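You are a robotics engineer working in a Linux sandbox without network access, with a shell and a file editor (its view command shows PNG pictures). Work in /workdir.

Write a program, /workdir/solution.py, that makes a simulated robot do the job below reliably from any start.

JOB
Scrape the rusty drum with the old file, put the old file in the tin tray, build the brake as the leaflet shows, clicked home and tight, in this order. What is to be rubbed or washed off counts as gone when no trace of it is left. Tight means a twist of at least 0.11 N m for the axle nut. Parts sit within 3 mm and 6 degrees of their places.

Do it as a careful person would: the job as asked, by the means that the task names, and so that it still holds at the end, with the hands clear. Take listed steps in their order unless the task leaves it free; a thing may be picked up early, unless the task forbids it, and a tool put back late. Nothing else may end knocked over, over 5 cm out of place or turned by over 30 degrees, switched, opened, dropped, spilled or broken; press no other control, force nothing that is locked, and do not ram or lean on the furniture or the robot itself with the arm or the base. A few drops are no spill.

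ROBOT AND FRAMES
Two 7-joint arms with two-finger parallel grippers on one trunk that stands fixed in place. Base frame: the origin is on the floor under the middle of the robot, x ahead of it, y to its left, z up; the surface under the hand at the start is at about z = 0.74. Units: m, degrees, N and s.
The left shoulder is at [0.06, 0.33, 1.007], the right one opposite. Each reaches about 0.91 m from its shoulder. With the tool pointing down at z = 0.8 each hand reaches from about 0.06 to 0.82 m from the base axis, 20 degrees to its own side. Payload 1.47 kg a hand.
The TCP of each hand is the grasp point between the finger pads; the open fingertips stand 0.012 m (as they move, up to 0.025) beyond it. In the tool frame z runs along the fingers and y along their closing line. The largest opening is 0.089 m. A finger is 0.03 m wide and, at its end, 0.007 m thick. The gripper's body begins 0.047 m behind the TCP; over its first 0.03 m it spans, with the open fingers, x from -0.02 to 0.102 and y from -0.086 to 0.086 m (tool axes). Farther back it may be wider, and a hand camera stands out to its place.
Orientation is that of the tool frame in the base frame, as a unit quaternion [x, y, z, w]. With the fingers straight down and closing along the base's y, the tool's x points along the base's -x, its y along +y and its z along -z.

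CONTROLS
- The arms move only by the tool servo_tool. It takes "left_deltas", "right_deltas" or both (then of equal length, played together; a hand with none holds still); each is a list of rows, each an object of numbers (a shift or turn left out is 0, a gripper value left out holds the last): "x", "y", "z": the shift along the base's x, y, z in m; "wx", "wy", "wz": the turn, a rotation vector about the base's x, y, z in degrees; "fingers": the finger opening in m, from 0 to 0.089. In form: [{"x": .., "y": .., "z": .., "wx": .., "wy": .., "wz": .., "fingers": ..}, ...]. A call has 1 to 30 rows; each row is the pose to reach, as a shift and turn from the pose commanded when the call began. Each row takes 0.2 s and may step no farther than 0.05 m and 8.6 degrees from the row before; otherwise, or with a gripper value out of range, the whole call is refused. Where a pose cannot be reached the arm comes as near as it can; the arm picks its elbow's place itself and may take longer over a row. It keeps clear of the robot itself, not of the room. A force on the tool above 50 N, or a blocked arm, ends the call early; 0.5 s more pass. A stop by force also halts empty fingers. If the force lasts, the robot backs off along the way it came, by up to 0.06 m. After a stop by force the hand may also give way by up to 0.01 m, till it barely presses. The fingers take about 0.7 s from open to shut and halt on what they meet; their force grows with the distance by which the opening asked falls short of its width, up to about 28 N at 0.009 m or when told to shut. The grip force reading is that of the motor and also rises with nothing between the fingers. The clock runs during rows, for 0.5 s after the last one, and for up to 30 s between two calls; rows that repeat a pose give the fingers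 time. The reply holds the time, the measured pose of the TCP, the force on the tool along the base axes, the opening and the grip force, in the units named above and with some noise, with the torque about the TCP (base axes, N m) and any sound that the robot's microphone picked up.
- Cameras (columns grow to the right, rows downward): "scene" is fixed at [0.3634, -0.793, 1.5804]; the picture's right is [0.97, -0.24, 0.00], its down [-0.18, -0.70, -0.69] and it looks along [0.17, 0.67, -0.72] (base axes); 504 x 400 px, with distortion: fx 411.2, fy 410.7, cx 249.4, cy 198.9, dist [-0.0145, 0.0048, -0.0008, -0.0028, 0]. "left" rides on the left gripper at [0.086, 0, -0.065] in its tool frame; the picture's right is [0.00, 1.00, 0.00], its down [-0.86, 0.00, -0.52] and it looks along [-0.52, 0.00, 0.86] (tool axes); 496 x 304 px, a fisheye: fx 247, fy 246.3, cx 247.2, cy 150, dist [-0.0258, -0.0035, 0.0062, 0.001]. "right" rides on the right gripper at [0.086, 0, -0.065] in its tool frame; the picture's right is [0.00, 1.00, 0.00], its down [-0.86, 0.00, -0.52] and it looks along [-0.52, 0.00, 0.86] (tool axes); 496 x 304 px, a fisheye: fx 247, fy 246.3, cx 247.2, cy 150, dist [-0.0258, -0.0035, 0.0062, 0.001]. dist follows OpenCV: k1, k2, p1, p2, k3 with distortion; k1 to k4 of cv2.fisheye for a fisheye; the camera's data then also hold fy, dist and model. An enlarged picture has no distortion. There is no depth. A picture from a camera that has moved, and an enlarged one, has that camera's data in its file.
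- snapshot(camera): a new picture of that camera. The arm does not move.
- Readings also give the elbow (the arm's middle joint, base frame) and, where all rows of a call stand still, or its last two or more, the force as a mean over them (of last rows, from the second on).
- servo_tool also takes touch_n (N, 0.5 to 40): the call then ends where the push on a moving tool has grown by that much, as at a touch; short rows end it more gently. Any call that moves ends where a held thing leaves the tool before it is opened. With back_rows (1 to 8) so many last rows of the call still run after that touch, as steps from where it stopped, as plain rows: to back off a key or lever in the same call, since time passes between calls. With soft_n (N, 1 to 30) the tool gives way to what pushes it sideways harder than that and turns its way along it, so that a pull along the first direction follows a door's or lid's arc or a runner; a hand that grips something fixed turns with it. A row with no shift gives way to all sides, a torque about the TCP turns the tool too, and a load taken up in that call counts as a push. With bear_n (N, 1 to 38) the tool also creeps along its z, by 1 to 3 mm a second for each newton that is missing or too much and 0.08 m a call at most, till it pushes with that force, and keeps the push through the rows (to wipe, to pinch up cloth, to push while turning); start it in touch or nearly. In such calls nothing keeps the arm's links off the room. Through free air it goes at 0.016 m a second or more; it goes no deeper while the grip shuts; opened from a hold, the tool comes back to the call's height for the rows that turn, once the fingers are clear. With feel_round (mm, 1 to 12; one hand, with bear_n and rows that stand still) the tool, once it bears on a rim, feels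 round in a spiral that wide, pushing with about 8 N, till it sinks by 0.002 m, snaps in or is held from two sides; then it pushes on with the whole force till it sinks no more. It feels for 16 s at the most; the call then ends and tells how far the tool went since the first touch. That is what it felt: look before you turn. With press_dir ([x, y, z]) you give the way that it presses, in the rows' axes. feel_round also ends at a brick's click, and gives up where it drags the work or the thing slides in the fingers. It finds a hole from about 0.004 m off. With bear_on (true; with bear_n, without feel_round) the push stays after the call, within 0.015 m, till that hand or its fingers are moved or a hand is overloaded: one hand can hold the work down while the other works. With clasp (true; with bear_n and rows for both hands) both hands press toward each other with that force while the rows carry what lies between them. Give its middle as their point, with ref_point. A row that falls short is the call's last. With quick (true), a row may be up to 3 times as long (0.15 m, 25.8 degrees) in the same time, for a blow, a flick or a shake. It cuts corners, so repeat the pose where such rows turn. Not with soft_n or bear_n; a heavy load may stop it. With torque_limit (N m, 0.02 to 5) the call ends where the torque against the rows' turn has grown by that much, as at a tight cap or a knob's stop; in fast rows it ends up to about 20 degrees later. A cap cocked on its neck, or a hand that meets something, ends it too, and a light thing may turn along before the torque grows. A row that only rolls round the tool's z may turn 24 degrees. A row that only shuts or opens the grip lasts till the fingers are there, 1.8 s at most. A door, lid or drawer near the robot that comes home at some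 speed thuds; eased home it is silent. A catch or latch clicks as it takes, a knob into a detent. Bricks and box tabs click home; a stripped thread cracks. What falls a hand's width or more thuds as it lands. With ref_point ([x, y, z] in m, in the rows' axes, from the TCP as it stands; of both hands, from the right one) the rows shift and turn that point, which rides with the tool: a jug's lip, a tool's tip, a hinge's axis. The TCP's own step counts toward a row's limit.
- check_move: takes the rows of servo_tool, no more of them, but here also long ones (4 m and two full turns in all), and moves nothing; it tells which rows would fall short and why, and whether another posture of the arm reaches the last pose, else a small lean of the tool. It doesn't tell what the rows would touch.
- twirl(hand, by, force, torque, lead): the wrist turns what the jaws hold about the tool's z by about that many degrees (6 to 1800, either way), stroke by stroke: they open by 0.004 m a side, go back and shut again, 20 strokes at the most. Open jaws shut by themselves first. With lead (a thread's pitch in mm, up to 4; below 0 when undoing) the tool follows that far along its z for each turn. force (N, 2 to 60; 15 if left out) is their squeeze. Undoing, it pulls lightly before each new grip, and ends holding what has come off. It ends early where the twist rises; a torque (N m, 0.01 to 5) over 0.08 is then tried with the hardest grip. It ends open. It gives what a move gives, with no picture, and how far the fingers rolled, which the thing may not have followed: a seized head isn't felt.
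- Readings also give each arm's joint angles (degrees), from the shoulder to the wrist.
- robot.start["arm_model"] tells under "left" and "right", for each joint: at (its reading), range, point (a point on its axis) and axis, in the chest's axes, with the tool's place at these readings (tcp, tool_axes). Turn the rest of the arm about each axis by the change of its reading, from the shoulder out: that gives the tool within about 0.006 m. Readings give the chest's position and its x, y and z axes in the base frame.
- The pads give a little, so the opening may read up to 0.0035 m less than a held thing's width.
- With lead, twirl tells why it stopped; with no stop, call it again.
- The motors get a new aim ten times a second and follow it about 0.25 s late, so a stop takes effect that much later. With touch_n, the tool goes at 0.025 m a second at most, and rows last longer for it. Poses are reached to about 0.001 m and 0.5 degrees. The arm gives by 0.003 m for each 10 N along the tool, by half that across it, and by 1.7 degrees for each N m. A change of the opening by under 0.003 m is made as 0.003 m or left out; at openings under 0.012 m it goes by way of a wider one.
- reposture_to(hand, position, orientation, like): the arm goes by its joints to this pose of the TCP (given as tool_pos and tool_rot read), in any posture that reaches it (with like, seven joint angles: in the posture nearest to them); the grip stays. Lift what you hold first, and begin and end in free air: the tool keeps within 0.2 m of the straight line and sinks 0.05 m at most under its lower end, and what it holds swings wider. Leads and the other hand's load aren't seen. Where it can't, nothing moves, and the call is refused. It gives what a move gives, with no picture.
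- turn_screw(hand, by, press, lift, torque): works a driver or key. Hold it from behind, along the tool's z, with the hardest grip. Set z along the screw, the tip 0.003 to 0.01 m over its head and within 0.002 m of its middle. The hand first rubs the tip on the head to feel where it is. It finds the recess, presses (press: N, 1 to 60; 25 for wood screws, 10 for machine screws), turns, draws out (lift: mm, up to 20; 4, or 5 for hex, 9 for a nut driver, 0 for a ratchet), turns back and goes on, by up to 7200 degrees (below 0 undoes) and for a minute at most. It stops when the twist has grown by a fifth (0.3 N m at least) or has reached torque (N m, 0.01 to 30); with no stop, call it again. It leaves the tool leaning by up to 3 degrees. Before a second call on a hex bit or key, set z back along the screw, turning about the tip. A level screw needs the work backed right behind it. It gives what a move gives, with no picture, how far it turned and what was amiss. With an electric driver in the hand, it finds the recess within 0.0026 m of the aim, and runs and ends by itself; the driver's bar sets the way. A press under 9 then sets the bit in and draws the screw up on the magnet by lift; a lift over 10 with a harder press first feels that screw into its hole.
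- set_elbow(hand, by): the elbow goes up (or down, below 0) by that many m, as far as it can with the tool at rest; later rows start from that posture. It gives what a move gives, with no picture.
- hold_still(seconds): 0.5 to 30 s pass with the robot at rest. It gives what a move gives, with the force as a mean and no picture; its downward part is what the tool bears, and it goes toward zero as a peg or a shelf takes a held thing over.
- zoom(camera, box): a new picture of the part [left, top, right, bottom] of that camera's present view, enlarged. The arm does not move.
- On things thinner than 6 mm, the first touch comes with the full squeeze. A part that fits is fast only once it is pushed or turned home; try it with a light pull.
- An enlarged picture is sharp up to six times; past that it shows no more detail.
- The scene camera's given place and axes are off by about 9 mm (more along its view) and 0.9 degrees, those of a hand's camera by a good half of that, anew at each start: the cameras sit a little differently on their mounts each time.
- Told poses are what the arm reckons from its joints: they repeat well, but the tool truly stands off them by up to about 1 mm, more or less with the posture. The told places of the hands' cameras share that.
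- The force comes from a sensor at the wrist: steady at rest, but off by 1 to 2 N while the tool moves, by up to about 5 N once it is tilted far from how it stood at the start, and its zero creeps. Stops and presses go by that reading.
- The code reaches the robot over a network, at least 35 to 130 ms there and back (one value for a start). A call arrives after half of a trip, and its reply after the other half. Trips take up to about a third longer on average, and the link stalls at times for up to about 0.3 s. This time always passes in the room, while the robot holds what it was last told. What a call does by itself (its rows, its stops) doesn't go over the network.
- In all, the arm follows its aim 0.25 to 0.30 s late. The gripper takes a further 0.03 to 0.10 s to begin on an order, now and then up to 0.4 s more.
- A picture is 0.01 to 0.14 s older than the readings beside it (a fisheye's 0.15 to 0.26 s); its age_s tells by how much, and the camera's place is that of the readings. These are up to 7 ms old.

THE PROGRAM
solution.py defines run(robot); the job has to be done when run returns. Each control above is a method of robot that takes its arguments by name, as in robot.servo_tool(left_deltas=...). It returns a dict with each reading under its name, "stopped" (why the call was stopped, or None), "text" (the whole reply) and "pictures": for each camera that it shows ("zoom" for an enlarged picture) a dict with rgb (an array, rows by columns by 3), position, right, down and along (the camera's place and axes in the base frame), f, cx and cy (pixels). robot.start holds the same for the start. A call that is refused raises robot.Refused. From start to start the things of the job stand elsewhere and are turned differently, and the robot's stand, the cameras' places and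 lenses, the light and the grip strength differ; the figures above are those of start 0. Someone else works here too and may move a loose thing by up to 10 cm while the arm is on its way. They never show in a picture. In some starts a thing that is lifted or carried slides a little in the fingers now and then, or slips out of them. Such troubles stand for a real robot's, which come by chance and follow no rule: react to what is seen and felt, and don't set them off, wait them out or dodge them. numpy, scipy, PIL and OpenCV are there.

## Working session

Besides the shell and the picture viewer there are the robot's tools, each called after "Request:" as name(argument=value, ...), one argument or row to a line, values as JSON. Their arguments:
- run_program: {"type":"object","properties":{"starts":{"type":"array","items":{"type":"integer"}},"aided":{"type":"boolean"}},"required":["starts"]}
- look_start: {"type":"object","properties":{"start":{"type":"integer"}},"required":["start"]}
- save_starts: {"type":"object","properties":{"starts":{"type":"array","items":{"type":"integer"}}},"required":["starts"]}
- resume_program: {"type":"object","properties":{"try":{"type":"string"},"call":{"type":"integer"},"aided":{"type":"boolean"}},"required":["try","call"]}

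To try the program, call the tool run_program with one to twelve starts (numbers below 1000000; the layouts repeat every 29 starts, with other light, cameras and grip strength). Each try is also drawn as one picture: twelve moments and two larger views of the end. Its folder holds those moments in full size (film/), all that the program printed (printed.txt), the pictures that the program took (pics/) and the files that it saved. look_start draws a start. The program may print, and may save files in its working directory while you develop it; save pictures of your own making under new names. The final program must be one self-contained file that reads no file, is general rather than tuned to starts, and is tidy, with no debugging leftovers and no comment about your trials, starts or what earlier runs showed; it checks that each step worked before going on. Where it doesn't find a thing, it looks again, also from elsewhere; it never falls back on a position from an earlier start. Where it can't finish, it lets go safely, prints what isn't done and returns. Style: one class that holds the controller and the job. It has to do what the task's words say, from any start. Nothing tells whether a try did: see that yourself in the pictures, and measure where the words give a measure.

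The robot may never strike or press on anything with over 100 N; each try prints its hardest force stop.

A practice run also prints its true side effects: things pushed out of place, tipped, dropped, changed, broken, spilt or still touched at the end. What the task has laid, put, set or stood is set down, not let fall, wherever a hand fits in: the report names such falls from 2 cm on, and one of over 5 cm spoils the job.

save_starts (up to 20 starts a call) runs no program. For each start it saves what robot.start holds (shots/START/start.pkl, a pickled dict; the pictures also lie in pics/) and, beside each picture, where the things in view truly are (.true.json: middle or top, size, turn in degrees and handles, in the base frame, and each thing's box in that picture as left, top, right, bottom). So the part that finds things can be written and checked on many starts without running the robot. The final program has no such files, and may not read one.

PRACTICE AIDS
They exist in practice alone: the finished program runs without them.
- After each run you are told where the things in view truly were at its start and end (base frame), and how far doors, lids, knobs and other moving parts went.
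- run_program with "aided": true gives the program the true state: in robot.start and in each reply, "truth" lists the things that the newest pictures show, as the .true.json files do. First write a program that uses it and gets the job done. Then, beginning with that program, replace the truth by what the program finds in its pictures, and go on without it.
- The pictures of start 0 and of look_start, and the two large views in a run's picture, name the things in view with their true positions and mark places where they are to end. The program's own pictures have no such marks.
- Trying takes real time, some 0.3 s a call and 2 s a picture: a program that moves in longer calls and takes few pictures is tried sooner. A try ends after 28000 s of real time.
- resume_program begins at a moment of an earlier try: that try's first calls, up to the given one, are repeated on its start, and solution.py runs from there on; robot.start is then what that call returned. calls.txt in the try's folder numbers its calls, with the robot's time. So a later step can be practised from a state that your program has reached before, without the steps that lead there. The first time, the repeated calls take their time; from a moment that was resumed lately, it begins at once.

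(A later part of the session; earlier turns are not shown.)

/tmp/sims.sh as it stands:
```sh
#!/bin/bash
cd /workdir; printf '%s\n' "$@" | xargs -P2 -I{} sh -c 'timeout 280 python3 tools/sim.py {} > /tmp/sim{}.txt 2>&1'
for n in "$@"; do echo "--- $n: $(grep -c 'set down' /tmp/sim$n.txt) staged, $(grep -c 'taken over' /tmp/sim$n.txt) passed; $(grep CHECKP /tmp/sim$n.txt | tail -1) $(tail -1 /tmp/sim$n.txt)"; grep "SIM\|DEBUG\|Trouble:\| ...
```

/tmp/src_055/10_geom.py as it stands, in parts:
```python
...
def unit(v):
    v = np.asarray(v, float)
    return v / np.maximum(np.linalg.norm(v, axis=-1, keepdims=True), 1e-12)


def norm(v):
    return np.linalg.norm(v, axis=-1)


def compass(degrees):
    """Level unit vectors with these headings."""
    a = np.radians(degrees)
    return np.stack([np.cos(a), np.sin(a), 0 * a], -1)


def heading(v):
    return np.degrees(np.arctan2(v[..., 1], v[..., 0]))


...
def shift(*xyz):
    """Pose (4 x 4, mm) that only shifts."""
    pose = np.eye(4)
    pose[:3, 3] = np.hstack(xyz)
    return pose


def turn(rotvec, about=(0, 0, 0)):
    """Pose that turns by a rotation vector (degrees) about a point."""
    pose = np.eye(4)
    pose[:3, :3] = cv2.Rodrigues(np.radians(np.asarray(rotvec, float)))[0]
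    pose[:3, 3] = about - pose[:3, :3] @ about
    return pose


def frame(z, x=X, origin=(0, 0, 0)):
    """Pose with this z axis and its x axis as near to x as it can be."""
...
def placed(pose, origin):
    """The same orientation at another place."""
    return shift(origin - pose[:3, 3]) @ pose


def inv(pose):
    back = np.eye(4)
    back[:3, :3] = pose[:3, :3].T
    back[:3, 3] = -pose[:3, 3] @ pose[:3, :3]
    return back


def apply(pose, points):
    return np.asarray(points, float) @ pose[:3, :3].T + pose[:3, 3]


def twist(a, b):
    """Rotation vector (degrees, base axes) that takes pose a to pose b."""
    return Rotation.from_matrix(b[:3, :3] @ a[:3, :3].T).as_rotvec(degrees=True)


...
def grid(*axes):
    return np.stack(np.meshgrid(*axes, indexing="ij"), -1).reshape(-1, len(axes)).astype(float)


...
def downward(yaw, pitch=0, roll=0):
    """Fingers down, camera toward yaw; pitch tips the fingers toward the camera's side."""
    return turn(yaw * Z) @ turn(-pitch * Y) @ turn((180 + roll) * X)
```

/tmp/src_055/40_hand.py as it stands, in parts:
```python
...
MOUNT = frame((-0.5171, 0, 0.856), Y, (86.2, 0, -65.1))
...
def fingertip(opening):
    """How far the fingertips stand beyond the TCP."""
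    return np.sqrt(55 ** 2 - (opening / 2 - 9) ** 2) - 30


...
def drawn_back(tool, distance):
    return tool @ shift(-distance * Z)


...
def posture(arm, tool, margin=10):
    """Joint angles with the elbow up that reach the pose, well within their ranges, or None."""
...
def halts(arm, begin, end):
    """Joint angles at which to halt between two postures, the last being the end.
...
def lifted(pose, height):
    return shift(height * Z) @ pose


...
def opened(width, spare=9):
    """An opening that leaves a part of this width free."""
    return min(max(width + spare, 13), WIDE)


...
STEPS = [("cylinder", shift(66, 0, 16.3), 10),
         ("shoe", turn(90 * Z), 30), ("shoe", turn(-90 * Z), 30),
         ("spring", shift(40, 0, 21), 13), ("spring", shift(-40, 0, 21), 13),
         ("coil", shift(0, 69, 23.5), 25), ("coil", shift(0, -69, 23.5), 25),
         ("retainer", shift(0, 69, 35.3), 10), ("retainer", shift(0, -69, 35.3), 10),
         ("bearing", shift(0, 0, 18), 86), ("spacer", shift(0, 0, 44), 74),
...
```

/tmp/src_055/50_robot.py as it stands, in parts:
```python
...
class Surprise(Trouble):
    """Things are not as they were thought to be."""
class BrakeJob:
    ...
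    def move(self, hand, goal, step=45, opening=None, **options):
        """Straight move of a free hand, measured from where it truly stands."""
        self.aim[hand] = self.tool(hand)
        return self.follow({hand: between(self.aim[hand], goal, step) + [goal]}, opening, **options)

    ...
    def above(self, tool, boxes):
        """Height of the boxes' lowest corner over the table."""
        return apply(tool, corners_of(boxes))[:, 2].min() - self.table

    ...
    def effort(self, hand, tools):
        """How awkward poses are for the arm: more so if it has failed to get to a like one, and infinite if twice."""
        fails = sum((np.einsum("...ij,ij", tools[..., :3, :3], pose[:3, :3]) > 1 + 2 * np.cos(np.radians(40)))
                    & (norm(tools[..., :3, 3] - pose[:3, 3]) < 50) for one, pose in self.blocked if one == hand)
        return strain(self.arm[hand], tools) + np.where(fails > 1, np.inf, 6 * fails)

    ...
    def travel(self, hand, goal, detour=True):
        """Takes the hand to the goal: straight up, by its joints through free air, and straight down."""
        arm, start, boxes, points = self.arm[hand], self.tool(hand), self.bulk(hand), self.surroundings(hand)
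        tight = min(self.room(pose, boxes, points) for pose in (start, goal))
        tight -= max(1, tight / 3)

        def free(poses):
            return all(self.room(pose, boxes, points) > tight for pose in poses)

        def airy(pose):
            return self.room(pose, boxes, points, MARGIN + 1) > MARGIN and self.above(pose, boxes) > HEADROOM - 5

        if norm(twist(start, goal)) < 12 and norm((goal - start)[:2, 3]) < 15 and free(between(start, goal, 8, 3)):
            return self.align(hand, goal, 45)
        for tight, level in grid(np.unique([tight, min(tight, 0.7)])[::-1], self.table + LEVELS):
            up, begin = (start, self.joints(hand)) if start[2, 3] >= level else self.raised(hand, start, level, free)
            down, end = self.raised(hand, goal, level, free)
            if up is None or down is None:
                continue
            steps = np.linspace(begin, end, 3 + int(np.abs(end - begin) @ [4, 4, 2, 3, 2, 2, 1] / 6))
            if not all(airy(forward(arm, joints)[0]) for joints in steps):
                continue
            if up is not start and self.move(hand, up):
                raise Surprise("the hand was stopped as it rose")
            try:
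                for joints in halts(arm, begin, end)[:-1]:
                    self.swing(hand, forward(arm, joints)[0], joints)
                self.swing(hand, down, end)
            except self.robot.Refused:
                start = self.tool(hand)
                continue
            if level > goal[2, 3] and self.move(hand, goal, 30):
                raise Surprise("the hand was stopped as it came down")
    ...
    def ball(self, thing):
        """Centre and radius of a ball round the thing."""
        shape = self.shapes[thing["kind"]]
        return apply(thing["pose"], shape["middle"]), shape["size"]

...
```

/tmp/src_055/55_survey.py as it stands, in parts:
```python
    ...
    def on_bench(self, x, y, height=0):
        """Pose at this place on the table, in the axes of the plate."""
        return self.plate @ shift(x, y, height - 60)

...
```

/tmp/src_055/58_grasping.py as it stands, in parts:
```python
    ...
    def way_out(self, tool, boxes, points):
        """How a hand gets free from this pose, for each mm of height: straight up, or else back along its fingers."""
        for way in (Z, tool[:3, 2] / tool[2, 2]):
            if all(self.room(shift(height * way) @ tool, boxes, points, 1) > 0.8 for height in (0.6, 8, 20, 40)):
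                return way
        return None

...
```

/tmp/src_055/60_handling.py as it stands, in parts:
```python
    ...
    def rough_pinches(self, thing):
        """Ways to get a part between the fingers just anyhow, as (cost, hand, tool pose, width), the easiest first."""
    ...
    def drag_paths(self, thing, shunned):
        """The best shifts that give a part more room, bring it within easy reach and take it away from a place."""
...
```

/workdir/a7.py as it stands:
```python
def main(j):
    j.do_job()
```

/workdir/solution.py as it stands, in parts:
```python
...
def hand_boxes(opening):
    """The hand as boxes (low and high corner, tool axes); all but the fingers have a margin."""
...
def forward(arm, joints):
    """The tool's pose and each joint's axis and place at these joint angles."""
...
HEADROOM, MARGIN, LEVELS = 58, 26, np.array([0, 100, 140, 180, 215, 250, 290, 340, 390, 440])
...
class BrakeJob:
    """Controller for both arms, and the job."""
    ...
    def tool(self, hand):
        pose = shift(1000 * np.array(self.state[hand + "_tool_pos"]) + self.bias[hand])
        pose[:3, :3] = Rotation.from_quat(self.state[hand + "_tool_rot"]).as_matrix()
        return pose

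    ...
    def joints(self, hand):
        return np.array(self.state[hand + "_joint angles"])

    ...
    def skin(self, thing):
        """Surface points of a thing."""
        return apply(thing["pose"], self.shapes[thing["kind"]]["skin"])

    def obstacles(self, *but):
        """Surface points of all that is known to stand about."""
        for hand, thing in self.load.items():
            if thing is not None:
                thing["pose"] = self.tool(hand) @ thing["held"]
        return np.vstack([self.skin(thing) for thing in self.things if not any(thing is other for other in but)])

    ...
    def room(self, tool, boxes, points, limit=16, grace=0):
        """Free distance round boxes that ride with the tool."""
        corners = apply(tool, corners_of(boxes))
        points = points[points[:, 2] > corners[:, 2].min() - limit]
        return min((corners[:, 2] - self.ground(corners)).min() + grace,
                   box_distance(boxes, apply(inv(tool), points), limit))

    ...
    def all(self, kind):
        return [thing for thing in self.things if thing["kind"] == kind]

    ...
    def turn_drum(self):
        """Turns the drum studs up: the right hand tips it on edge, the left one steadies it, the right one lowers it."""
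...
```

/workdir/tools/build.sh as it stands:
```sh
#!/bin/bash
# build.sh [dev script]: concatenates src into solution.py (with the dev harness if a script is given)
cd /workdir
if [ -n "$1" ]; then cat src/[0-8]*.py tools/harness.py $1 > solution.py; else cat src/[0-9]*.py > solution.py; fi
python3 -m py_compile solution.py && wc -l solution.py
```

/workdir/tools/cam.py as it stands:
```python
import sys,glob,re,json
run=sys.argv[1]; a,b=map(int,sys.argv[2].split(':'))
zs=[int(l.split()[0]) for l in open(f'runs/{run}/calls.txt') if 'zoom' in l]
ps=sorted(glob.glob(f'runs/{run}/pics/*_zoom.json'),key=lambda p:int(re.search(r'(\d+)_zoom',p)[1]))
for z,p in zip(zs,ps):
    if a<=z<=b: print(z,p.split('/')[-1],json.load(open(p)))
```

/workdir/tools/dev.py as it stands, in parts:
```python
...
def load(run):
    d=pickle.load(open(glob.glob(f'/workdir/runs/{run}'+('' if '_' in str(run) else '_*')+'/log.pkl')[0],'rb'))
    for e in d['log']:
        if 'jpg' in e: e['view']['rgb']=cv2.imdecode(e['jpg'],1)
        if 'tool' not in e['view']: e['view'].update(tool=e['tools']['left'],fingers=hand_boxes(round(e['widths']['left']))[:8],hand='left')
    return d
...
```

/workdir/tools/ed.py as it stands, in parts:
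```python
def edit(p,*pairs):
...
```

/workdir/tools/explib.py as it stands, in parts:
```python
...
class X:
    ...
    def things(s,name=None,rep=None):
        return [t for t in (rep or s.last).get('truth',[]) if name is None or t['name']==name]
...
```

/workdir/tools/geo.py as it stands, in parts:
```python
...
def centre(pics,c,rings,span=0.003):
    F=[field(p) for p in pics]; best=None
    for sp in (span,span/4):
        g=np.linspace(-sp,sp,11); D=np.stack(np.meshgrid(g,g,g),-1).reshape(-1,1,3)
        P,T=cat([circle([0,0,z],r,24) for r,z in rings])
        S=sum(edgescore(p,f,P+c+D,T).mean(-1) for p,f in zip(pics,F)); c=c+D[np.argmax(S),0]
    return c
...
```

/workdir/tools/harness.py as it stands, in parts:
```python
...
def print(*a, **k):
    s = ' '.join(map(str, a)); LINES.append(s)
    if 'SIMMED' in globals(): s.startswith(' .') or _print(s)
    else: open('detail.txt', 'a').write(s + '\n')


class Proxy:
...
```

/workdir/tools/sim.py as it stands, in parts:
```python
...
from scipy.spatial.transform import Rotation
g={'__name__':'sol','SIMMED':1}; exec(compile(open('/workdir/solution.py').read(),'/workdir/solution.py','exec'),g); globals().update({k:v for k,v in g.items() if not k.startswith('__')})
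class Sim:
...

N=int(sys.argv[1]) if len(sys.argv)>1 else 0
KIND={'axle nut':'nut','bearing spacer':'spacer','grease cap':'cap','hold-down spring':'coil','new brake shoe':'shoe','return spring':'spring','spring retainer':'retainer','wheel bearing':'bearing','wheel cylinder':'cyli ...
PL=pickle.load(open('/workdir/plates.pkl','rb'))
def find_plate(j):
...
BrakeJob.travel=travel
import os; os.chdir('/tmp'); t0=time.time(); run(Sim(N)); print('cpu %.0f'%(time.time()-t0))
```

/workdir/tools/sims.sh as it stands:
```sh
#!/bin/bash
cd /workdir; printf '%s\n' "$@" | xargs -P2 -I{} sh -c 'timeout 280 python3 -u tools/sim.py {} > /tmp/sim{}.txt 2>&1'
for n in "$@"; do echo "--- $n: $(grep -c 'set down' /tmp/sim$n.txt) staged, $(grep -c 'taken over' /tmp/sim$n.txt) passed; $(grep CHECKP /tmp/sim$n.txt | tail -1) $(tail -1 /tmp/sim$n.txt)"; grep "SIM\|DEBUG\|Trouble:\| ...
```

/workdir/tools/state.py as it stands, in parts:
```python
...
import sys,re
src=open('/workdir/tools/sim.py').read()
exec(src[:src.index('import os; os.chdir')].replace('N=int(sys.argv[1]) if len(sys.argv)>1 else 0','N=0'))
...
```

```bash
cd /workdir && tools/build.sh a7.py && cp solution.py /tmp/dev.py && cp /tmp/solution_055.py solution.py && sed -i "s#open('/workdir/solution.py').read(),'/workdir/solution.py'#open('/tmp/dev.py').read(),'/tmp/dev.py'#" tools/sim.py && cat > /tmp/t28.py <<'E'
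import sys
src=open('/workdir/tools/sim.py').read()
exec(src[:src.index('import os; os.chdir')].replace('N=int(sys.argv[1]) if len(sys.argv)>1 else 0','N=28'))
PL={28:[(613,-10),(250,60,10)]}
print(pickle.load(open('/workdir/plates.pkl','rb'))[1])
PL[28][1]=pickle.load(open('/workdir/plates.pkl','rb'))[1][1]
j=BrakeJob(Proxy(Sim(28))); j.find_plate()
arm=j.arm['left']; q=np.array([79.3,31.1,-46.2,110.7,-60.8,17.8,43.3]); T=forward(arm,q)[0]; print('stop',T[:3,3],T[:3,2], 'room',j.room(T,hand_boxes(22),j.obstacles(),60), 'spindle top',j.skin(j.things[0])[:,2].max())
import json
c=json.load(open('/workdir/runs/055_start28/pics/652_zoom.json')); print(c)
_sw=BrakeJob.swing
def sw(j,h,p,q):
    if h=='left': print('swing',j.tool(h)[:3,3],j.tool(h)[:3,2],j.joints(h),'->',p[:3,3],q)
    return _sw(j,h,p,q)
BrakeJob.swing=sw
j.turn_drum()
E
python3 /tmp/t28.py 2>&1 | grep -v '^ \.' | tail -30
```

```text
2570 solution.py
((np.float64(612.4), np.float64(39.7)), (np.float64(256.3), np.float64(28.5), np.float64(6.4)))
stop [601.3 -32.7 908.5] [ 0.8  0.1 -0.6] room 2.5513763427734375 spindle top 894.0
{'position': [0.4075, -0.2876, 0.9212], 'right': [-0.5275, -0.1597, -0.8345], 'down': [-0.2351, 0.9712, -0.0371], 'along': [0.8164, 0.1766, -0.5499], 'f': 350.7, 'cx': 356.6, 'cy': 315.1, 'age_s': 0.206}
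swing [ 364.5  142.9 1201.6] [ 0.  0. -1.] [  50.9  -18.2  -14.3   95.6   -4.6  102.  -143.7] -> [ 339.9  479.9 1066.9] [-28.2 -31.5   0.  129.4  -0.   82.1  -8.2]
#13 t17 grabbed right off [0. 0. 0.] [-0. -0.  0.] F [0. 0. 0.] w 52.0
#29 t39 grabbed right off [0. 0. 0.] [-0.  0.  0.] F [0. 0. 0.] w 7.3
swing [ 339.9  479.9 1066.9] [ 0. -0. -1.] [-28.2 -31.5   0.  129.5  -0.   82.1  -8.2] -> [ 619.2  322.1 1039.2] [ 28.    0.8 -16.1 115.3 -48.8  51.   26.3]
   posture off [-14.8  -0.   14.9   0.   -0.2   0.1   0.1]
swing [ 619.2  322.1 1039.2] [ 0.5  0.5 -0.7] [ 13.3   0.7  -1.2 115.3 -49.   51.2  26.4] -> [ 478.6 -229.8  920. ] [ 84.2  33.1 -32.2 101.2 -97.6  20.   60.7]
#38 t58 grabbed left off [0. 0. 0.] [-0.  0. -0.] F [0. 0. 0.] w 9.4
SIM: unreachable right [ 602.7 -323.9  999.7]
   posture off [-42.  -11.6  33.3  29.3  48.9 -10.6 -38.6]
#48 t73 grabbed right off [0. 0. 0.] [-0.  0. -0.] F [0. 0. 0.] w 9.4
SIM: unreachable right [ 639.5 -507.8  859.8]
swing [ 449.9 -217.4  920. ] [ 0.8 -0.4 -0.4] [  79.7   26.6  -22.1  107.7 -102.1   27.3   61.9] -> [ 595.9  316.4 1040.5] [ 25.7  -2.4 -11.1 118.5 -51.1  54.7  26.9]
   posture off [-12.7   0.   12.5   0.1   0.5  -0.4  -0.3]
swing [ 595.9  316.4 1040.5] [ 0.4  0.5 -0.7] [ 13.   -2.4   1.5 118.6 -50.5  54.3  26.6] -> [ 339.9  479.9 1066.9] [-28.2 -31.5   0.  129.4  -0.   82.1  -8.2]
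SIM: unreachable right [ 639.5 -507.8  859.8]
```

```bash
cd /workdir && cat > /tmp/t28b.py <<'E'
exec(open('/tmp/t28.py').read().split('_sw=BrakeJob.swing')[0])
from scipy.optimize import least_squares
cam=frame(np.array(c['along']),np.array(c['right']),1000*np.array(c['position'])); tool=cam@inv(MOUNT); start=drawn_back(tool,35); print('start',start[:3,3])
home=placed(downward(20),arm['shoulder']+(280,150,60)); end=posture(arm,home,6)
pts=j.obstacles(); B=hand_boxes(22)
for level in (880,920,955):
  for aside in (0,25):
    inward=unit((arm['shoulder']-start[:3,3])*[1,1,0])
    up=shift(aside*inward+(level-start[2,3])*Z)@start; nom=posture(arm,up,6); h=halts(arm,nom,end)[0]
    plan=min(j.room(forward(arm,x)[0],B,pts,80) for x in np.linspace(nom,end,200))
    best=[]
    for j3 in np.arange(-90,10,3.):
        def res(x):
            P=forward(arm,x)[0]; return np.r_[(P-up)[:3,3],5*twist(P,up),x[2]-j3]
        b=least_squares(res,nom+[-(j3-nom[2])*.7,0,j3-nom[2],0,0,0,0]).x
        path=np.linspace(b,h,300); d=np.abs(path-q).max(1); best.append((d.min(),b,min(j.room(forward(arm,x)[0],B,pts,80) for x in path[::3])))
    d,b,r=min(best,key=lambda t:t[0]); print(level,aside,'nominal',nom,'planned room %.0f'%plan,'| best true start',b,'misses stop joints by %.1f'%d,'room %.0f'%r)
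E
python3 /tmp/t28b.py 2>&1 | grep -v '^ \.' | tail -8; python3 tools/cam.py 055_start150 889:892; python3 tools/cam.py 055_start150 869:872; cat src/55_survey.py | head -120
```

```text
{'position': [0.4075, -0.2876, 0.9212], 'right': [-0.5275, -0.1597, -0.8345], 'down': [-0.2351, 0.9712, -0.0371], 'along': [0.8164, 0.1766, -0.5499], 'f': 350.7, 'cx': 356.6, 'cy': 315.1, 'age_s': 0.206}
start [ 451.2 -218.6  880.4]
880 0 nominal [  81.2   32.   -24.1  106.2 -105.9   26.6   69.1] planned room 21 | best true start [114.4  62.1 -75.  104.7 -80.9  -8.5  74.7] misses stop joints by 9.2 room -7
880 25 nominal [  76.6   27.   -17.1  112.3 -110.    31.1   70.7] planned room 29 | best true start [121.4  67.7 -81.  115.5 -58.4 -15.4  57.2] misses stop joints by 7.1 room -9
920 0 nominal [  80.2   27.   -23.   107.2 -101.2   26.6   61.2] planned room 36 | best true start [114.5  51.4 -72.  108.2 -72.4  -2.8  57.3] misses stop joints by 2.7 room -4
920 25 nominal [  75.4   22.   -16.   113.  -105.3   30.6   63.1] planned room 47 | best true start [120.   53.6 -78.  111.9 -80.3  -6.4  67.3] misses stop joints by 6.2 room -3
955 0 nominal [ 79.1  23.  -21.7 107.5 -96.5  27.   53.9] planned room 53 | best true start [113.9  42.4 -69.  109.1 -70.5   2.7  48. ] misses stop joints by 4.6 room 13
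955 25 nominal [  74.2   18.   -14.8  113.2 -100.5   30.4   56. ] planned room 64 | best true start [120.2  42.6 -75.  113.8 -75.5   0.7  53.9] misses stop joints by 6.2 room 9
889 949_zoom.json {'position': [0.7959, -0.1795, 0.9384], 'right': [0.2905, -0.8816, -0.3721], 'down': [-0.7746, -0.445, 0.4493], 'along': [-0.5617, 0.1577, -0.8122], 'f': 1132.4, 'cx': 247.8, 'cy': 558.4, 'age_s': 0.194}
892 952_zoom.json {'position': [0.7505, -0.2229, 0.9336], 'right': [-0.9543, -0.299, -0.0001], 'down': [-0.2189, 0.6983, 0.6815], 'along': [-0.2037, 0.6503, -0.7318], 'f': 1137.9, 'cx': 249.7, 'cy': 553.8, 'age_s': 0.186}
869 928_zoom.json {'position': [0.7587, 0.0955, 1.1788], 'right': [-0.3168, -0.9485, 0.0028], 'down': [-0.9484, 0.3167, -0.0152], 'along': [0.0135, -0.0075, -0.9999], 'f': 384.0, 'cx': 255.6, 'cy': 248.3, 'age_s': 0.241}
872 931_zoom.json {'position': [0.6927, -0.0696, 1.1415], 'right': [-0.7816, -0.5099, -0.3593], 'down': [-0.5995, 0.7733, 0.2067], 'along': [0.1724, 0.3769, -0.9101], 'f': 385.1, 'cx': 253.1, 'cy': 248.4, 'age_s': 0.22}
    # ------------------------------------------------------------ finding things

    def all(self, kind):
        return [thing for thing in self.things if thing["kind"] == kind]

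    def forget(self, thing):
        self.things = [other for other in self.things if other is not thing]

    def missing(self):
        return [kind for kind, (count, _) in STOCK.items() for _ in range(count - len(self.all(kind)))]

    def on_bench(self, x, y, height=0):
        """Pose at this place on the table, in the axes of the plate."""
        return self.plate @ shift(x, y, height - 60)

    def find_plate(self):
        """Finds the backing plate, and by it how the cameras truly sit and how the two arms agree."""
        shape, starts = self.shapes["plate"], [pinhole(self.lens[hand], self.tool(hand)) for hand in self.arm]
        places = grid(spaced(-200, 200, 4), spaced(-250, 250, 4), (-20, 0, 20))
        self.plate = search(shape, [shift(600, 0, self.table + 60)], places, starts, 6, 1)[0]
        self.things = [dict(kind="plate", pose=self.plate, fixed=True)]
        sheet = locate(self.shapes["leaflet"], self.on_bench(270, -30), starts, (100, 190), 18)[0]
        self.things.append(dict(kind="leaflet", pose=sheet))
        seen = {}
        for hand in self.arm:
            for count in (4, 6):
                views = self.views(self.plate[:3, 3] + 20 * Z, 115, count, hand=hand)
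                self.mount[hand], seen[hand], borne = hand_eye(shape, self.plate, views, MOUNT)
                if borne > 0.7:
                    break
            else:
                raise Trouble("the backing plate was not found")
        self.bias["right"] = (seen["left"] - seen["right"])[:3, 3]
        self.aim["right"] = self.tool("right")
        self.plate = frame(Z, seen["left"][:3, 0] + seen["right"][:3, 0], seen["left"][:3, 3])
        self.table = sheet[2, 3] = self.plate[2, 3] - 60
        self.things[0]["pose"] = self.plate
        self.things.append(dict(kind="block", pose=self.on_bench(-196, -59), fixed=True))

    def spot(self, kind, pose, views, spans, swing):
        """The pose and support of a big thing near this pose; the drum's turn is told by its studs."""
        if not views:
            return pose, 0
        pose, borne = locate(self.shapes[kind], pose, views, spans, swing)
        if kind != "drum":
            return pose, borne
        turned = [pose @ turn(yaw * Z) for yaw in np.arange(-45, 45, 1.5)]
        pose = search(self.shapes["studs"], turned, np.zeros((1, 3)), views, 1.5, 1)[0]
        pose, shares = fit(self.shapes[kind], pose, views, STANDING)
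        return pose, shares.mean()

    def find_big(self, views):
        """Finds the board, the leaflet, the drum and the tray, near their last places if they have any."""
        spot = self.on_bench(50, -320)
        for kind, poses, spans, swing in (("board", [self.on_bench(-20, 385)], (12, 12), 2),
                                          ("leaflet", [self.on_bench(270, -30)], (100, 190), 18),
                                          ("drum", [spot @ OPEN_UP, spot], (190, 210), 0),
                                          ("tray", [self.on_bench(-160, -320) @ turn(90 * Z)], (130, 170), 45)):
            known = self.all(kind)
            if any(thing.get("fixed") for thing in known):
                continue
            for places, span, spin in ([thing["pose"] for thing in known], (16, 16), min(swing, 3)), (poses, spans, swing):
                pose, borne = max((self.spot(kind, pose, self.facing(views, dict(kind=kind, pose=pose), 0.3)[:6], span, spin)
                                   for pose in places), key=lambda found: found[1], default=(None, 0))
                if borne > 0.52 or kind == "board" and places:
                    self.things = [thing for thing in self.things if thing["kind"] != kind]
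                    self.things.append(dict(kind=kind, pose=pose, fixed=kind == "board"))
                    break
        self.board = self.all("board")[0]["pose"]

    def facing(self, views, thing, share):
        """Those views that show at least this share of a thing, nearest first."""
        skin = self.shapes[thing["kind"]]["skin"]
        points = apply(thing["pose"], skin[::len(skin) // 60 + 1])
        return sorted((view for view in views if in_sight(view, points).mean() > share),
                      key=lambda view: norm(view["pose"][:3, 3] - points.mean(0)))

    def examine(self, thing, span=8, least=0.62):
        """Looks closely at a thing that is thought to lie at about its pose; tells whether it is there."""
        centre, radius = self.ball(thing)
        views = self.screened(self.views(centre, max(42, radius + 14)), thing)
        if len(views) < 2:
            return False
        pose, borne = recognise(thing["kind"], self.shapes[thing["kind"]], centre, views, span, thing["pose"])
        skin = apply(pose, self.shapes[thing["kind"]]["skin"])
        if borne < least or skin[:, 2].min() < self.ground(skin).min() - 2.5 \
                or len(self.facing(views, dict(thing, pose=pose), 0.25)) < 2:
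            return False
        upset = thing["kind"] == "retainer" and pose[2, 2] < 0.7 and angle(pose[:3, 2], thing["pose"][:3, 2]) > 120
        thing["pose"] = pose @ turn(180 * upset * X)
        return True

    def find_again(self, thing, *limits):
        """Makes sure of where a thing lies, and forgets it if it is not about there."""
        if not self.examine(thing, *limits):
            self.forget(thing)
            raise Surprise("the " + thing["kind"] + " is not where it was")

    def examine_big(self, kind, radius, swing):
        """Makes sure of where the drum or the tray stands."""
        (thing,) = self.all(kind)
        views = self.screened(self.views(self.ball(thing)[0], radius, 2, 30, "right"), thing)
        pose, borne = self.spot(kind, thing["pose"], views, (30, 30), swing)
        if borne < 0.45:
            raise Surprise("the " + kind + " is not where it was")
        thing["pose"] = pose
        return thing

    def adopt(self, thing, *limits):
        """Adds a thing to the known ones if it is truly there, and is none of them."""
        if self.examine(thing, *limits) and all(norm(self.ball(thing)[0] - self.ball(other)[0]) > 5 for other in self.things):
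            self.things.append(thing)
        return self.things[-1] is thing

    def find_parts(self, views, skipped, rim, least):
        """Guesses from colours where the missing things lie, and makes sure of each from close by.

        Within the rim's radius they are sought on the plate, outside it on the bench.
        """
        axes = [np.arange(low, high, CELL) for low, high in BENCH.T]
```

```bash
cd /workdir && python3 - <<'E'
exec(open('/workdir/tools/ed.py').read())
edit('src/50_robot.py',('''        def airy(pose):
            return self.room(pose, boxes, points, MARGIN + 1) > MARGIN and self.above(pose, boxes) > HEADROOM - 5
''','''        def airy(begin, end):
            steps = np.linspace(begin, end, 3 + int(np.abs(end - begin) @ [4, 4, 2, 3, 2, 2, 1] / 6))
            return all(self.room(pose, boxes, points, MARGIN + 1) > MARGIN and self.above(pose, boxes) > HEADROOM - 5
                       for pose in (forward(arm, joints)[0] for joints in steps))
'''),('''            if up is None or down is None:
                continue
            steps = np.linspace(begin, end, 3 + int(np.abs(end - begin) @ [4, 4, 2, 3, 2, 2, 1] / 6))
            if not all(airy(forward(arm, joints)[0]) for joints in steps):
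                continue
            if up is not start and self.move(hand, up):
                raise Surprise("the hand was stopped as it rose")
''','''            if up is None or down is None or not airy(begin, end):
                continue
            if up is not start:
                if self.move(hand, up):
                    raise Surprise("the hand was stopped as it rose")
                start, begin = self.tool(hand), self.joints(hand)
                if not airy(begin, end):
                    continue
'''),('''        """Takes the hand to the goal: straight up, by its joints through free air, and straight down."""
''','''        """Takes the hand to the goal: straight up, by its joints through free air, and straight down.

        The arm picks its own posture as it rises, so the way is checked again from there.
        """
'''))
E
cat > tools/mk.sh <<'E'
#!/bin/bash
# builds the dev program to /tmp/dev.py without touching solution.py
cd /workdir; cat src/[0-8]*.py tools/harness.py a7.py > /tmp/dev.py; python3 -m py_compile /tmp/dev.py
E
chmod +x tools/mk.sh; tools/mk.sh
cat > /tmp/t150.py <<'E'
import sys,json
src=open('/workdir/tools/sim.py').read()
exec(src[:src.index('import os; os.chdir')].replace('N=int(sys.argv[1]) if len(sys.argv)>1 else 0','N=5'))
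print(PL[5])
A=np.zeros((3,3));b=np.zeros(3)
for n in (949,952):
    c=json.load(open(f'/workdir/runs/055_start150/pics/{n}_zoom.json')); im=cv2.cvtColor(cv2.imread(f'/workdir/runs/055_start150/pics/{n}_zoom.png'),cv2.COLOR_BGR2HSV)
    v,u=np.nonzero((im[...,0]>45)&(im[...,0]<85)&(im[...,1]>90)); d=unit(np.array(c['along'])+(u.mean()-c['cx'])/c['f']*np.array(c['right'])+(v.mean()-c['cy'])/c['f']*np.array(c['down']))
    M=np.eye(3)-np.outer(d,d); A+=M; b+=M@(1000*np.array(c['position']))
print('coil at',np.linalg.solve(A,b))
E
python3 /tmp/t150.py; grep -n "def leaflet\|def plate" -A22 src/20_shapes.py | head -80
```

```text
((np.float64(613.5), np.float64(-110.2)), (np.float64(247.9), np.float64(97.8), np.float64(7.1)))
coil at [ 719.  -122.3  743.9]
```

```bash
cd /workdir && grep -n -i "plate\|leaflet" -A3 src/20_shapes.py | head -70; cat >> /tmp/t150.py <<'E'
def setup(x,y,n=5,tilt=0,kind='coil'):
    global N; N=n
    j=BrakeJob(Proxy(Sim(n))); j.find_plate()
    j.all('file')[0].update(pose=j.all('tray')[0]['pose']@shift(0,0,16),fixed=True)
    j.all('drum')[0]['pose']=j.on_bench(10,-400)
    for k,place,*_ in STEPS[:5]:
        t=next(t for t in j.all(k) if not t.get('fixed')); t.update(pose=j.plate@place,fixed=True)
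    c=j.all(kind)[0]; R=turn(tilt*Y); c['pose']=j.on_bench(x,y,-apply(R,j.shapes[kind]['skin'])[:,2].min())@R
    return j,c
if __name__=='__main__' or 1:
    j,c=setup(105.5,-12)
    print('plate radius',norm(j.shapes['plate']['skin'][:,:2]).max())
    P=j.obstacles(c); allp=np.vstack([P,j.skin(c)])
    opts=j.rough_pinches(c); print(len(opts))
    n=0
    for cost,hand,tool,width in opts:
        boxes=hand_boxes(round(opened(width))); r=j.room(tool,boxes,allp,5)
        if r>0.8:
            n+=1; print(hand,'%.1f'%cost,'yaw %.0f'%heading(tool[:3,0]),'z',tool[:3,2]*10,'room %.1f'%r,'way',j.way_out(tool,boxes,allp),posture(j.arm[hand],tool) is not None)
    print(n)
E
python3 /tmp/t150.py | tail -40
```

```text
164:        plate=finished(lathe([(0, -4), (101.9, -4), (101.9, 7), (99.3, 7), (99.3, 0), (0, 0)], 9, creases=[1, 2, 3, 4]),
165-                       lathe([(0, 0), (16, 0), (16, 12), (8.4, 12), (8.4, 73.5), (5.9, 76.2), (5.9, 93), (5, 94),
166-                              (0, 94)], 2.5, creases=[1, 2, 5, 7]),
167-                       *(moved(shift(x, y * s, 0), lathe([(0, 0), (r, 0), (r, top - 0.6 * r), (0.43 * r, top), (0, top)],
--
176:        leaflet=finished(moved(turn(30 * Y), block((0, -210, 0), (1, 210, 297), 12)),
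177-                         blind(block((50, -210, 0), (210, 210, 80), 24))),
178-        file=finished(moved(frame(X, Y), lathe([(0, -125), (7, -125), (12, -118), (12, -51), (9, -33), (8, -33), (8, -21),
179-                                                (0, -21)], 3, creases=[1, 5, 6])),
((np.float64(613.5), np.float64(-110.2)), (np.float64(247.9), np.float64(97.8), np.float64(7.1)))
coil at [ 719.  -122.3  743.9]
plate radius 106.06601717798213
392
0
```

```bash
cd /workdir && nproc && sed -i '/^if __name__/,$d' /tmp/t150.py && cat > /tmp/t151.py <<'E'
exec(open('/tmp/t150.py').read())
import time
rng=np.random.default_rng(0)
for (x,y) in ((105.5,-12),(98,20),(90,0),(100,-45)):
    j,c=setup(x,y); P=j.obstacles(c); skin=j.skin(c); allp=np.vstack([P,skin]); centre=j.ball(c)[0]; allp=allp[norm(allp-centre)<330]
    level=max(skin[:,2].min()+1.5,skin[:,2].max()-22); ok=[]; t0=time.time()
    for yaw,pitch,roll,aside in grid(np.arange(0,360,15),(-20,-10,-5,0,5,10,20,35,50,58,66,75),(-30,-15,0,15,30),(0,-11,11)):
        tips=placed(downward(yaw,pitch,roll),np.r_[centre[:2],level])@shift(aside*X)
        low=apply(tips,[(a,b,0) for a in(-15,15) for b in(-18,18)])[:,2].min(); tips=lifted(tips,level-low)
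        if not any(np.isfinite(j.effort(h,tips@shift(0,0,-25))) for h in j.arm): continue
        xx,yy,zz=apply(inv(tips),skin).T; held=yy[(np.abs(xx)<14.5)&(zz<-0.5)&(zz>-40)]
        if len(held)<6: continue
        w=np.ptp(held); tool=tips@shift(0,held.min()+w/2,-fingertip(w)); boxes=hand_boxes(round(opened(w)))
        if j.room(tool,boxes,allp,2)>0.8:
            for h in j.arm:
                if posture(j.arm[h],tool) is not None: ok.append((h[0],int(yaw),int(pitch),int(roll),int(aside),'w%.0f'%w,'%.0f%%'%(100*len(held)/len(skin)),j.way_out(tool,boxes,allp) is not None))
    print((x,y),len(ok),'%.0fs'%(time.time()-t0)); print(ok[:40])
E
python3 /tmp/t151.py; grep -n "def downward" -A6 src/10_geom.py
```

```text
2
((np.float64(613.5), np.float64(-110.2)), (np.float64(247.9), np.float64(97.8), np.float64(7.1)))
coil at [ 719.  -122.3  743.9]
(105.5, -12) 5 18s
[('r', 0, -5, 15, 11, 'w13', '23%', True), ('r', 0, -5, 30, 11, 'w5', '7%', True), ('r', 165, 10, -15, -11, 'w12', '14%', True), ('r', 345, -10, 15, 11, 'w12', '14%', True), ('r', 345, -5, 15, 11, 'w13', '25%', True)]
(98, 20) 0 20s
[]
(90, 0) 0 22s
[]
(100, -45) 32 19s
[('r', 0, -10, 15, 11, 'w11', '14%', True), ('r', 0, -5, 30, 11, 'w5', '7%', True), ('r', 120, 50, -15, 0, 'w8', '5%', True), ('r', 120, 50, -15, 11, 'w13', '28%', True), ('r', 120, 58, -30, 0, 'w8', '5%', True), ('r', 120, 58, -30, 11, 'w13', '19%', True), ('r', 120, 58, -15, 0, 'w8', '8%', True), ('r', 120, 58, -15, 11, 'w13', '29%', True), ('r', 135, 35, -15, 0, 'w9', '5%', True), ('r', 135, 35, -15, 11, 'w13', '30%', True), ('r', 135, 50, -30, 11, 'w13', '16%', True), ('r', 135, 58, -30, 11, 'w13', '20%', True), ('r', 150, 10, -15, -11, 'w11', '14%', True), ('r', 150, 10, 0, -11, 'w12', '36%', True), ('r', 150, 20, -15, 0, 'w11', '14%',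 True), ('r', 150, 35, -30, 11, 'w12', '12%', True), ('r', 165, 5, 0, -11, 'w12', '49%', True), ('r', 165, 10, -15, -11, 'w12', '14%', True), ('r', 315, -10, 0, 11, 'w12', '35%', True), ('r', 315, -10, 15, 11, 'w12', '14%', True), ('r', 330, -20, 15, 0, 'w11', '14%', True), ('r', 330, -10, 0, 11, 'w12', '36%', True), ('r', 330, -10, 15, 11, 'w11', '14%', True), ('r', 330, -5, 0, 11, 'w12', '48%', True), ('r', 330, -5, 15, 11, 'w13', '23%', True), ('r', 330, -5, 30, 11, 'w5', '7%', True), ('r', 330, 0, 0, 11, 'w12', '64%', True), ('r', 345, -10, 15, 11, 'w12', '14%', True), ('r', 345, -5, 0, 11, 'w12', '49%', True), ('r', 345, -5, 15, 11, 'w13', '25%', True), ('r', 345, -5, 30, 11, 'w5', '7%', True), ('r', 345, 0, 30, 11, 'w8', '14%', True)]
94:def downward(yaw, pitch=0, roll=0):
95-    """Fingers down, camera toward yaw; pitch tips the fingers toward the camera's side."""
96-    return turn(yaw * Z) @ turn(-pitch * Y) @ turn((180 + roll) * X)
```

```bash
cd /workdir && cat > /tmp/t152.py <<'E'
import sys; part=int(sys.argv[1])
exec(open('/tmp/t150.py').read())
import time
old=BrakeJob.rough_pinches
def new(self, thing):
    skin, (centre, _) = self.skin(thing), self.ball(thing)
    end, found = skin[norm((skin - centre)[:, :2]).argmax()] - centre, []
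    level = max(skin[:, 2].min() + 1.5, skin[:, 2].max() - 22)
    for along, yaw, pitch, roll, aside in grid((0, 0.7, -0.7)[:3 if norm(end) > 15 else 1], np.arange(0, 360, 15), (-20, -6, 0, 6, 20, 35, 50, 58, 66), (0, -15, 15), (0, -12, 12)):
        tips = placed(downward(yaw, pitch, roll), centre + along * end) @ shift(aside * X)
        tips = lifted(tips, level - apply(tips, grid((-15, 15), (-18, 18), [0]))[:, 2].min())
        x, y, z = apply(inv(tips), skin).T
        held = y[(np.abs(x) < 14.5) & (z < -0.5) & (z > -40)]
        if len(held) > 5 and (width := np.ptp(held)) < 70:
            tool = tips @ shift(0, held.min() + width / 2, -fingertip(width))
            found += [(self.effort(hand, tool) + width / 8 + 4 * abs(along) + abs(pitch) / 30 + abs(roll)/8 + 3*(1-len(held)/len(skin)), hand, tool, width)
                      for hand in self.arm]
    return sorted((option for option in found if np.isfinite(option[0])), key=lambda option: option[0])
def can(j,thing):
    points, paths = j.obstacles(thing), j.drag_paths(thing, j.ball(thing)[0]); points=points[norm(points-j.ball(thing)[0])<400]; allp=np.vstack([points, j.skin(thing)])
    for _, hand, tool, width in j.rough_pinches(thing):
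        boxes = hand_boxes(round(opened(width)))
        way = j.way_out(tool, boxes, allp)
        for path in paths if way is not None else ():
            if all(j.room(shift(k * path) @ tool, boxes, points, 1) > 0.8 for k in (0.15, 0.3, 0.6, 1)) \
                    and all(posture(j.arm[hand], shift(more) @ tool) is not None for more in (0 * Z, 30 * way, path)):
                return True
    return False
for i,(r,b) in enumerate([(r,b) for r in (88,98,106,116) for b in (0,25,-25,65,-65,90,180)]):
    if i%2!=part: continue
    x,y=r*compass(b)[:2]; j,c=setup(x,y,n=(5,1,3)[i%3],tilt=90*(i%3==1)); t0=time.time()
    BrakeJob.rough_pinches=old; a=can(j,c); t1=time.time()
    BrakeJob.rough_pinches=new; bb=can(j,c); print(r,b,'n',N,'old',a,'new',bb,'%.0f %.0f s'%(t1-t0,time.time()-t1),flush=True)
E
(timeout 550 python3 /tmp/t152.py 0 > /tmp/o0.txt & timeout 550 python3 /tmp/t152.py 1 > /tmp/o1.txt; wait); cat /tmp/o0.txt /tmp/o1.txt | grep old | sort -n -k1,1 -k2,2
```

```text
88 -65 n 1 old True new True 11 26 s
88 -25 n 3 old False new False 10 31 s
88 0 n 5 old False new False 9 27 s
88 25 n 1 old False new False 10 30 s
88 65 n 5 old True new True 10 24 s
88 90 n 3 old True new True 4 21 s
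88 180 n 5 old True new True 4 18 s
98 -65 n 3 old True new True 3 6 s
98 -25 n 5 old False new False 8 24 s
98 0 n 1 old False new False 8 24 s
98 25 n 3 old False new False 9 25 s
98 65 n 1 old True new True 2 5 s
98 90 n 5 old True new True 4 9 s
98 180 n 1 old True new True 3 8 s
106 -65 n 5 old True new True 1 3 s
106 -25 n 1 old False new True 7 10 s
106 0 n 3 old False new False 7 21 s
106 25 n 5 old False new True 7 22 s
106 65 n 3 old True new True 2 4 s
106 90 n 1 old True new True 1 3 s
106 180 n 3 old True new True 2 4 s
116 -65 n 1 old True new True 1 1 s
116 -25 n 3 old False new True 7 1 s
116 0 n 5 old True new True 2 1 s
116 25 n 1 old True new True 2 1 s
116 65 n 5 old True new True 2 2 s
116 90 n 3 old True new True 1 2 s
116 180 n 5 old True new True 1 1 s
```

```bash
cd /workdir && for f in $(grep -l "passed its limit" runs/04[0-9]_*/detail.txt runs/05*/detail.txt 2>/dev/null); do echo "== $f"; grep -B7 -A2 -m1 "passed its limit" $f | cut -c1-210; done 2>/dev/null | tail -70
```

```text
== runs/040_start10/detail.txt
   [167] glance drum [ 0.7  0.  -0.6] [-0.1  0.2 -0. ] q 0.66
 .#1136 t1957 servo r [ 560.  -324.3  844.2] F [ 0.3 -0.2  0.1] M [ 6  1 -2] w65.5 g0 n2 
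 .#1137 t1958 servo r [ 561.4 -325.   845.3] F [ 0.2 -0.2  0.2] M [ 6  0 -1] w65.5 g0 n2 
 .#1138 t1959 servo r [ 561.  -323.7  844.2] F [ 0.4 -0.3  0.3] M [ 7  3 -2] w65.5 g0 n2 
 .#1139 t1961 servo r [ 560.5 -324.6  810.4] F [ 0.1 -0.3 -0.1] M [ 6 -1 -1] w65.5 g0 n2 {'touch_n': 4}
 .#1140 t1963 servo r [ 560.3 -324.1  810.3] F [2.4 0.  1.6] M [ 52 -26  30] w50.5 g28 n1 
#1140 t1963 grabbed right off [-0.2  0.3  0.7] [-0.1 -0.2  0. ] F [2.4 0.  1.6] w 50.5
   #1141 servo: stopped in row 7 (right hand): the force on the tool passed its limit at 50 N (the readings are from after the stop)
 .#1141 t1965 servo r [ 572.8 -331.5  808.3] F [ 2.6 -1.1  0.8] M [-19  -2 -27] w49.9 g28 n15 
 .#1142 t1966 servo r [ 571.4 -330.6  807.5] F [ 0.2 -0.5 -0.2] M [10  1 -2] w66.1 g0 n1 
== runs/041_start7/detail.txt
 .#240 t460 servo l [556.6  46.8 847.2] F [ 1.6 -1.6  0.5] M [19 -2  8] w38.9 g28 n2 {'bear_n': 8, 'feel_round': 3.5}
#240 t460   felt left off [2.1 3.2 6.3] [-5.5  1.4 -6.5] F [ 1.6 -1.6  0.5] w 38.9
#240 t460   unloaded left off [2.1 3.2 6.3] [-5.5  1.4 -6.5] F [ 1.6 -1.6  0.5] w 38.9
 .#241 t461 servo l [555.6  45.9 841.6] F [-0.8 -2.2 -0.3] M [20  6  8] w38.5 g28 n3 {'touch_n': 5}
#241 t461   touch left off [1.1 2.3 0.7] [-3.4  1.2 -4.6] F [-0.8 -2.2 -0.3] w 38.5
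#241 t461   unloaded left off [1.1 2.3 0.7] [-3.4  1.2 -4.6] F [-0.8 -2.2 -0.3] w 38.5
RES ('C', [60, 'f55', 55, 'f53', 53, 'f6', 1], [1.1, 2.3], np.float64(5.8))
   #242 servo: stopped in row 11 (left hand): the force on the tool passed its limit at 87 N (the readings are from after the stop)
 .#242 t464 servo l [553.   45.2 903.6] F [-11.8   2.2  -1.5] M [35 41 24] w11.5 g28 n11 
Traceback (most recent call last):
== runs/044_start6/detail.txt
 .#606 t959 servo l [579.7  40.2 862.5] F [0.4 0.3 0.6] M [-4  7  0] w0.0 g21 n2 
 .#607 t960 servo l [578.8  41.  862.5] F [0.6 0.1 0.7] M [-2  9  1] w0.0 g22 n2 
 .#608 t961 servo l [579.2  39.8 852.7] F [0.7 0.3 1.2] M [-5  9  0] w0.0 g22 n2 {'touch_n': 3}
 .#609 t964 servo l [579.4  39.9 852.6] F [0.  0.2 8.2] M [-4  8  0] w0.0 g22 n8 {'bear_n': 8}
#609 t964   press 8  left off [ 0.3 -0.6  0. ] [0. 0. 0.] F [0.  0.2 8.2] w 0.0
 .#610 t966 servo l [579.6  39.5 852.4] F [-3.4  2.6 21.6] M [ 4 17 -1] w0.0 g22 n8 {'bear_n': 20}
#610 t966   press 20  left off [ 0.5 -1.  -0.2] [0. 0. 0.] F [-3.4  2.6 21.6] w 0.0
   #611 servo: heard: snap | stopped in row 4 (left hand): the force on the tool passed its limit at 50 N (the readings are from after the stop)
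 .#611 t967 servo l [579.4  40.2 851.5] F [0.5 0.  1.1] M [-1  7 -1] w0.0 g21 n8 {'bear_n': 30}
#611 t967   press 30  left off [ 0.3 -0.3 -1.1] [0. 0. 0.] F [0.5 0.  1.1] w 0.0
== runs/047_start76/detail.txt
 .#624 t1128 servo r [ 629.1 -110.2  863.6] F [-0.3  0.3  0.6] M [-2 -2  2] w0.0 g23 n2 
 .#625 t1129 servo r [ 628.2 -110.8  862.3] F [-0.7  0.5  0.7] M [-5 -8  2] w0.0 g22 n2 
 .#626 t1130 servo r [ 629.9 -110.3  852.5] F [-0.7  1.   1.4] M [-11  -7   2] w0.0 g23 n2 {'touch_n': 3}
 .#627 t1132 servo r [ 630.  -110.1  852.4] F [-0.3  0.9  7.7] M [-13  -4   2] w0.0 g22 n8 {'bear_n': 8}
#627 t1132   press 8  right off [ 0.9  0.3 -0.4] [0. 0. 0.] F [-0.3  0.9  7.7] w 0.0
 .#628 t1134 servo r [ 630.3 -109.9  852.1] F [-4.8 -0.4 20.9] M [-19   6   0] w0.0 g22 n8 {'bear_n': 20}
#628 t1134   press 20  right off [ 1.2  0.5 -0.7] [0. 0. 0.] F [-4.8 -0.4 20.9] w 0.0
   #629 servo: heard: snap | stopped in row 3 (right hand): the force on the tool passed its limit at 50 N (the readings are from after the stop)
 .#629 t1135 servo r [ 630.5 -110.6  851.5] F [-0.4  0.6  0.7] M [-10  -3   2] w0.0 g23 n8 {'bear_n': 30}
#629 t1135   press 30  right off [ 1.4 -0.2 -1.3] [0. 0. 0.] F [-0.4  0.6  0.7] w 0.0
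```

```bash
cd /workdir && tools/mk.sh && tools/sims.sh 1 5
```

```text
--- 1: 4 staged, 3 passed; == CHECKPOINT 18cap call 613 t1056 cpu 117
--- 5: 3 staged, 3 passed; == CHECKPOINT 18cap call 600 t1055 cpu 107
SIM: unreachable right [ 603.5 -612.1  859.8]
SIM: unreachable left [ 606.4 -103.1  936.2]
SIM: unreachable left [ 606.4 -103.1  935.2]
```

```bash
cd /workdir && awk 'length>132{print FILENAME": "FNR": "length}' src/*.py; cat src/00_head.py; grep -n -i "start [0-9]\|run [0-9]\|trial\|TODO\|debug" src/*.py | head; python3 -m pyflakes --version 2>/dev/null
```

```text
src/40_hand.py: 22: 136
src/70_brake.py: 151: 134
"""Scrape the rusty drum, put the file in the tin tray and build the drum brake.

Lengths are in mm and angles in degrees; a pose is a 4 x 4 matrix.
"""

from contextlib import suppress
from functools import cache, partial
from itertools import islice

import cv2
import numpy as np
from scipy.ndimage import median_filter
from scipy.optimize import least_squares
from scipy.spatial import KDTree
from scipy.spatial.transform import Rotation
```

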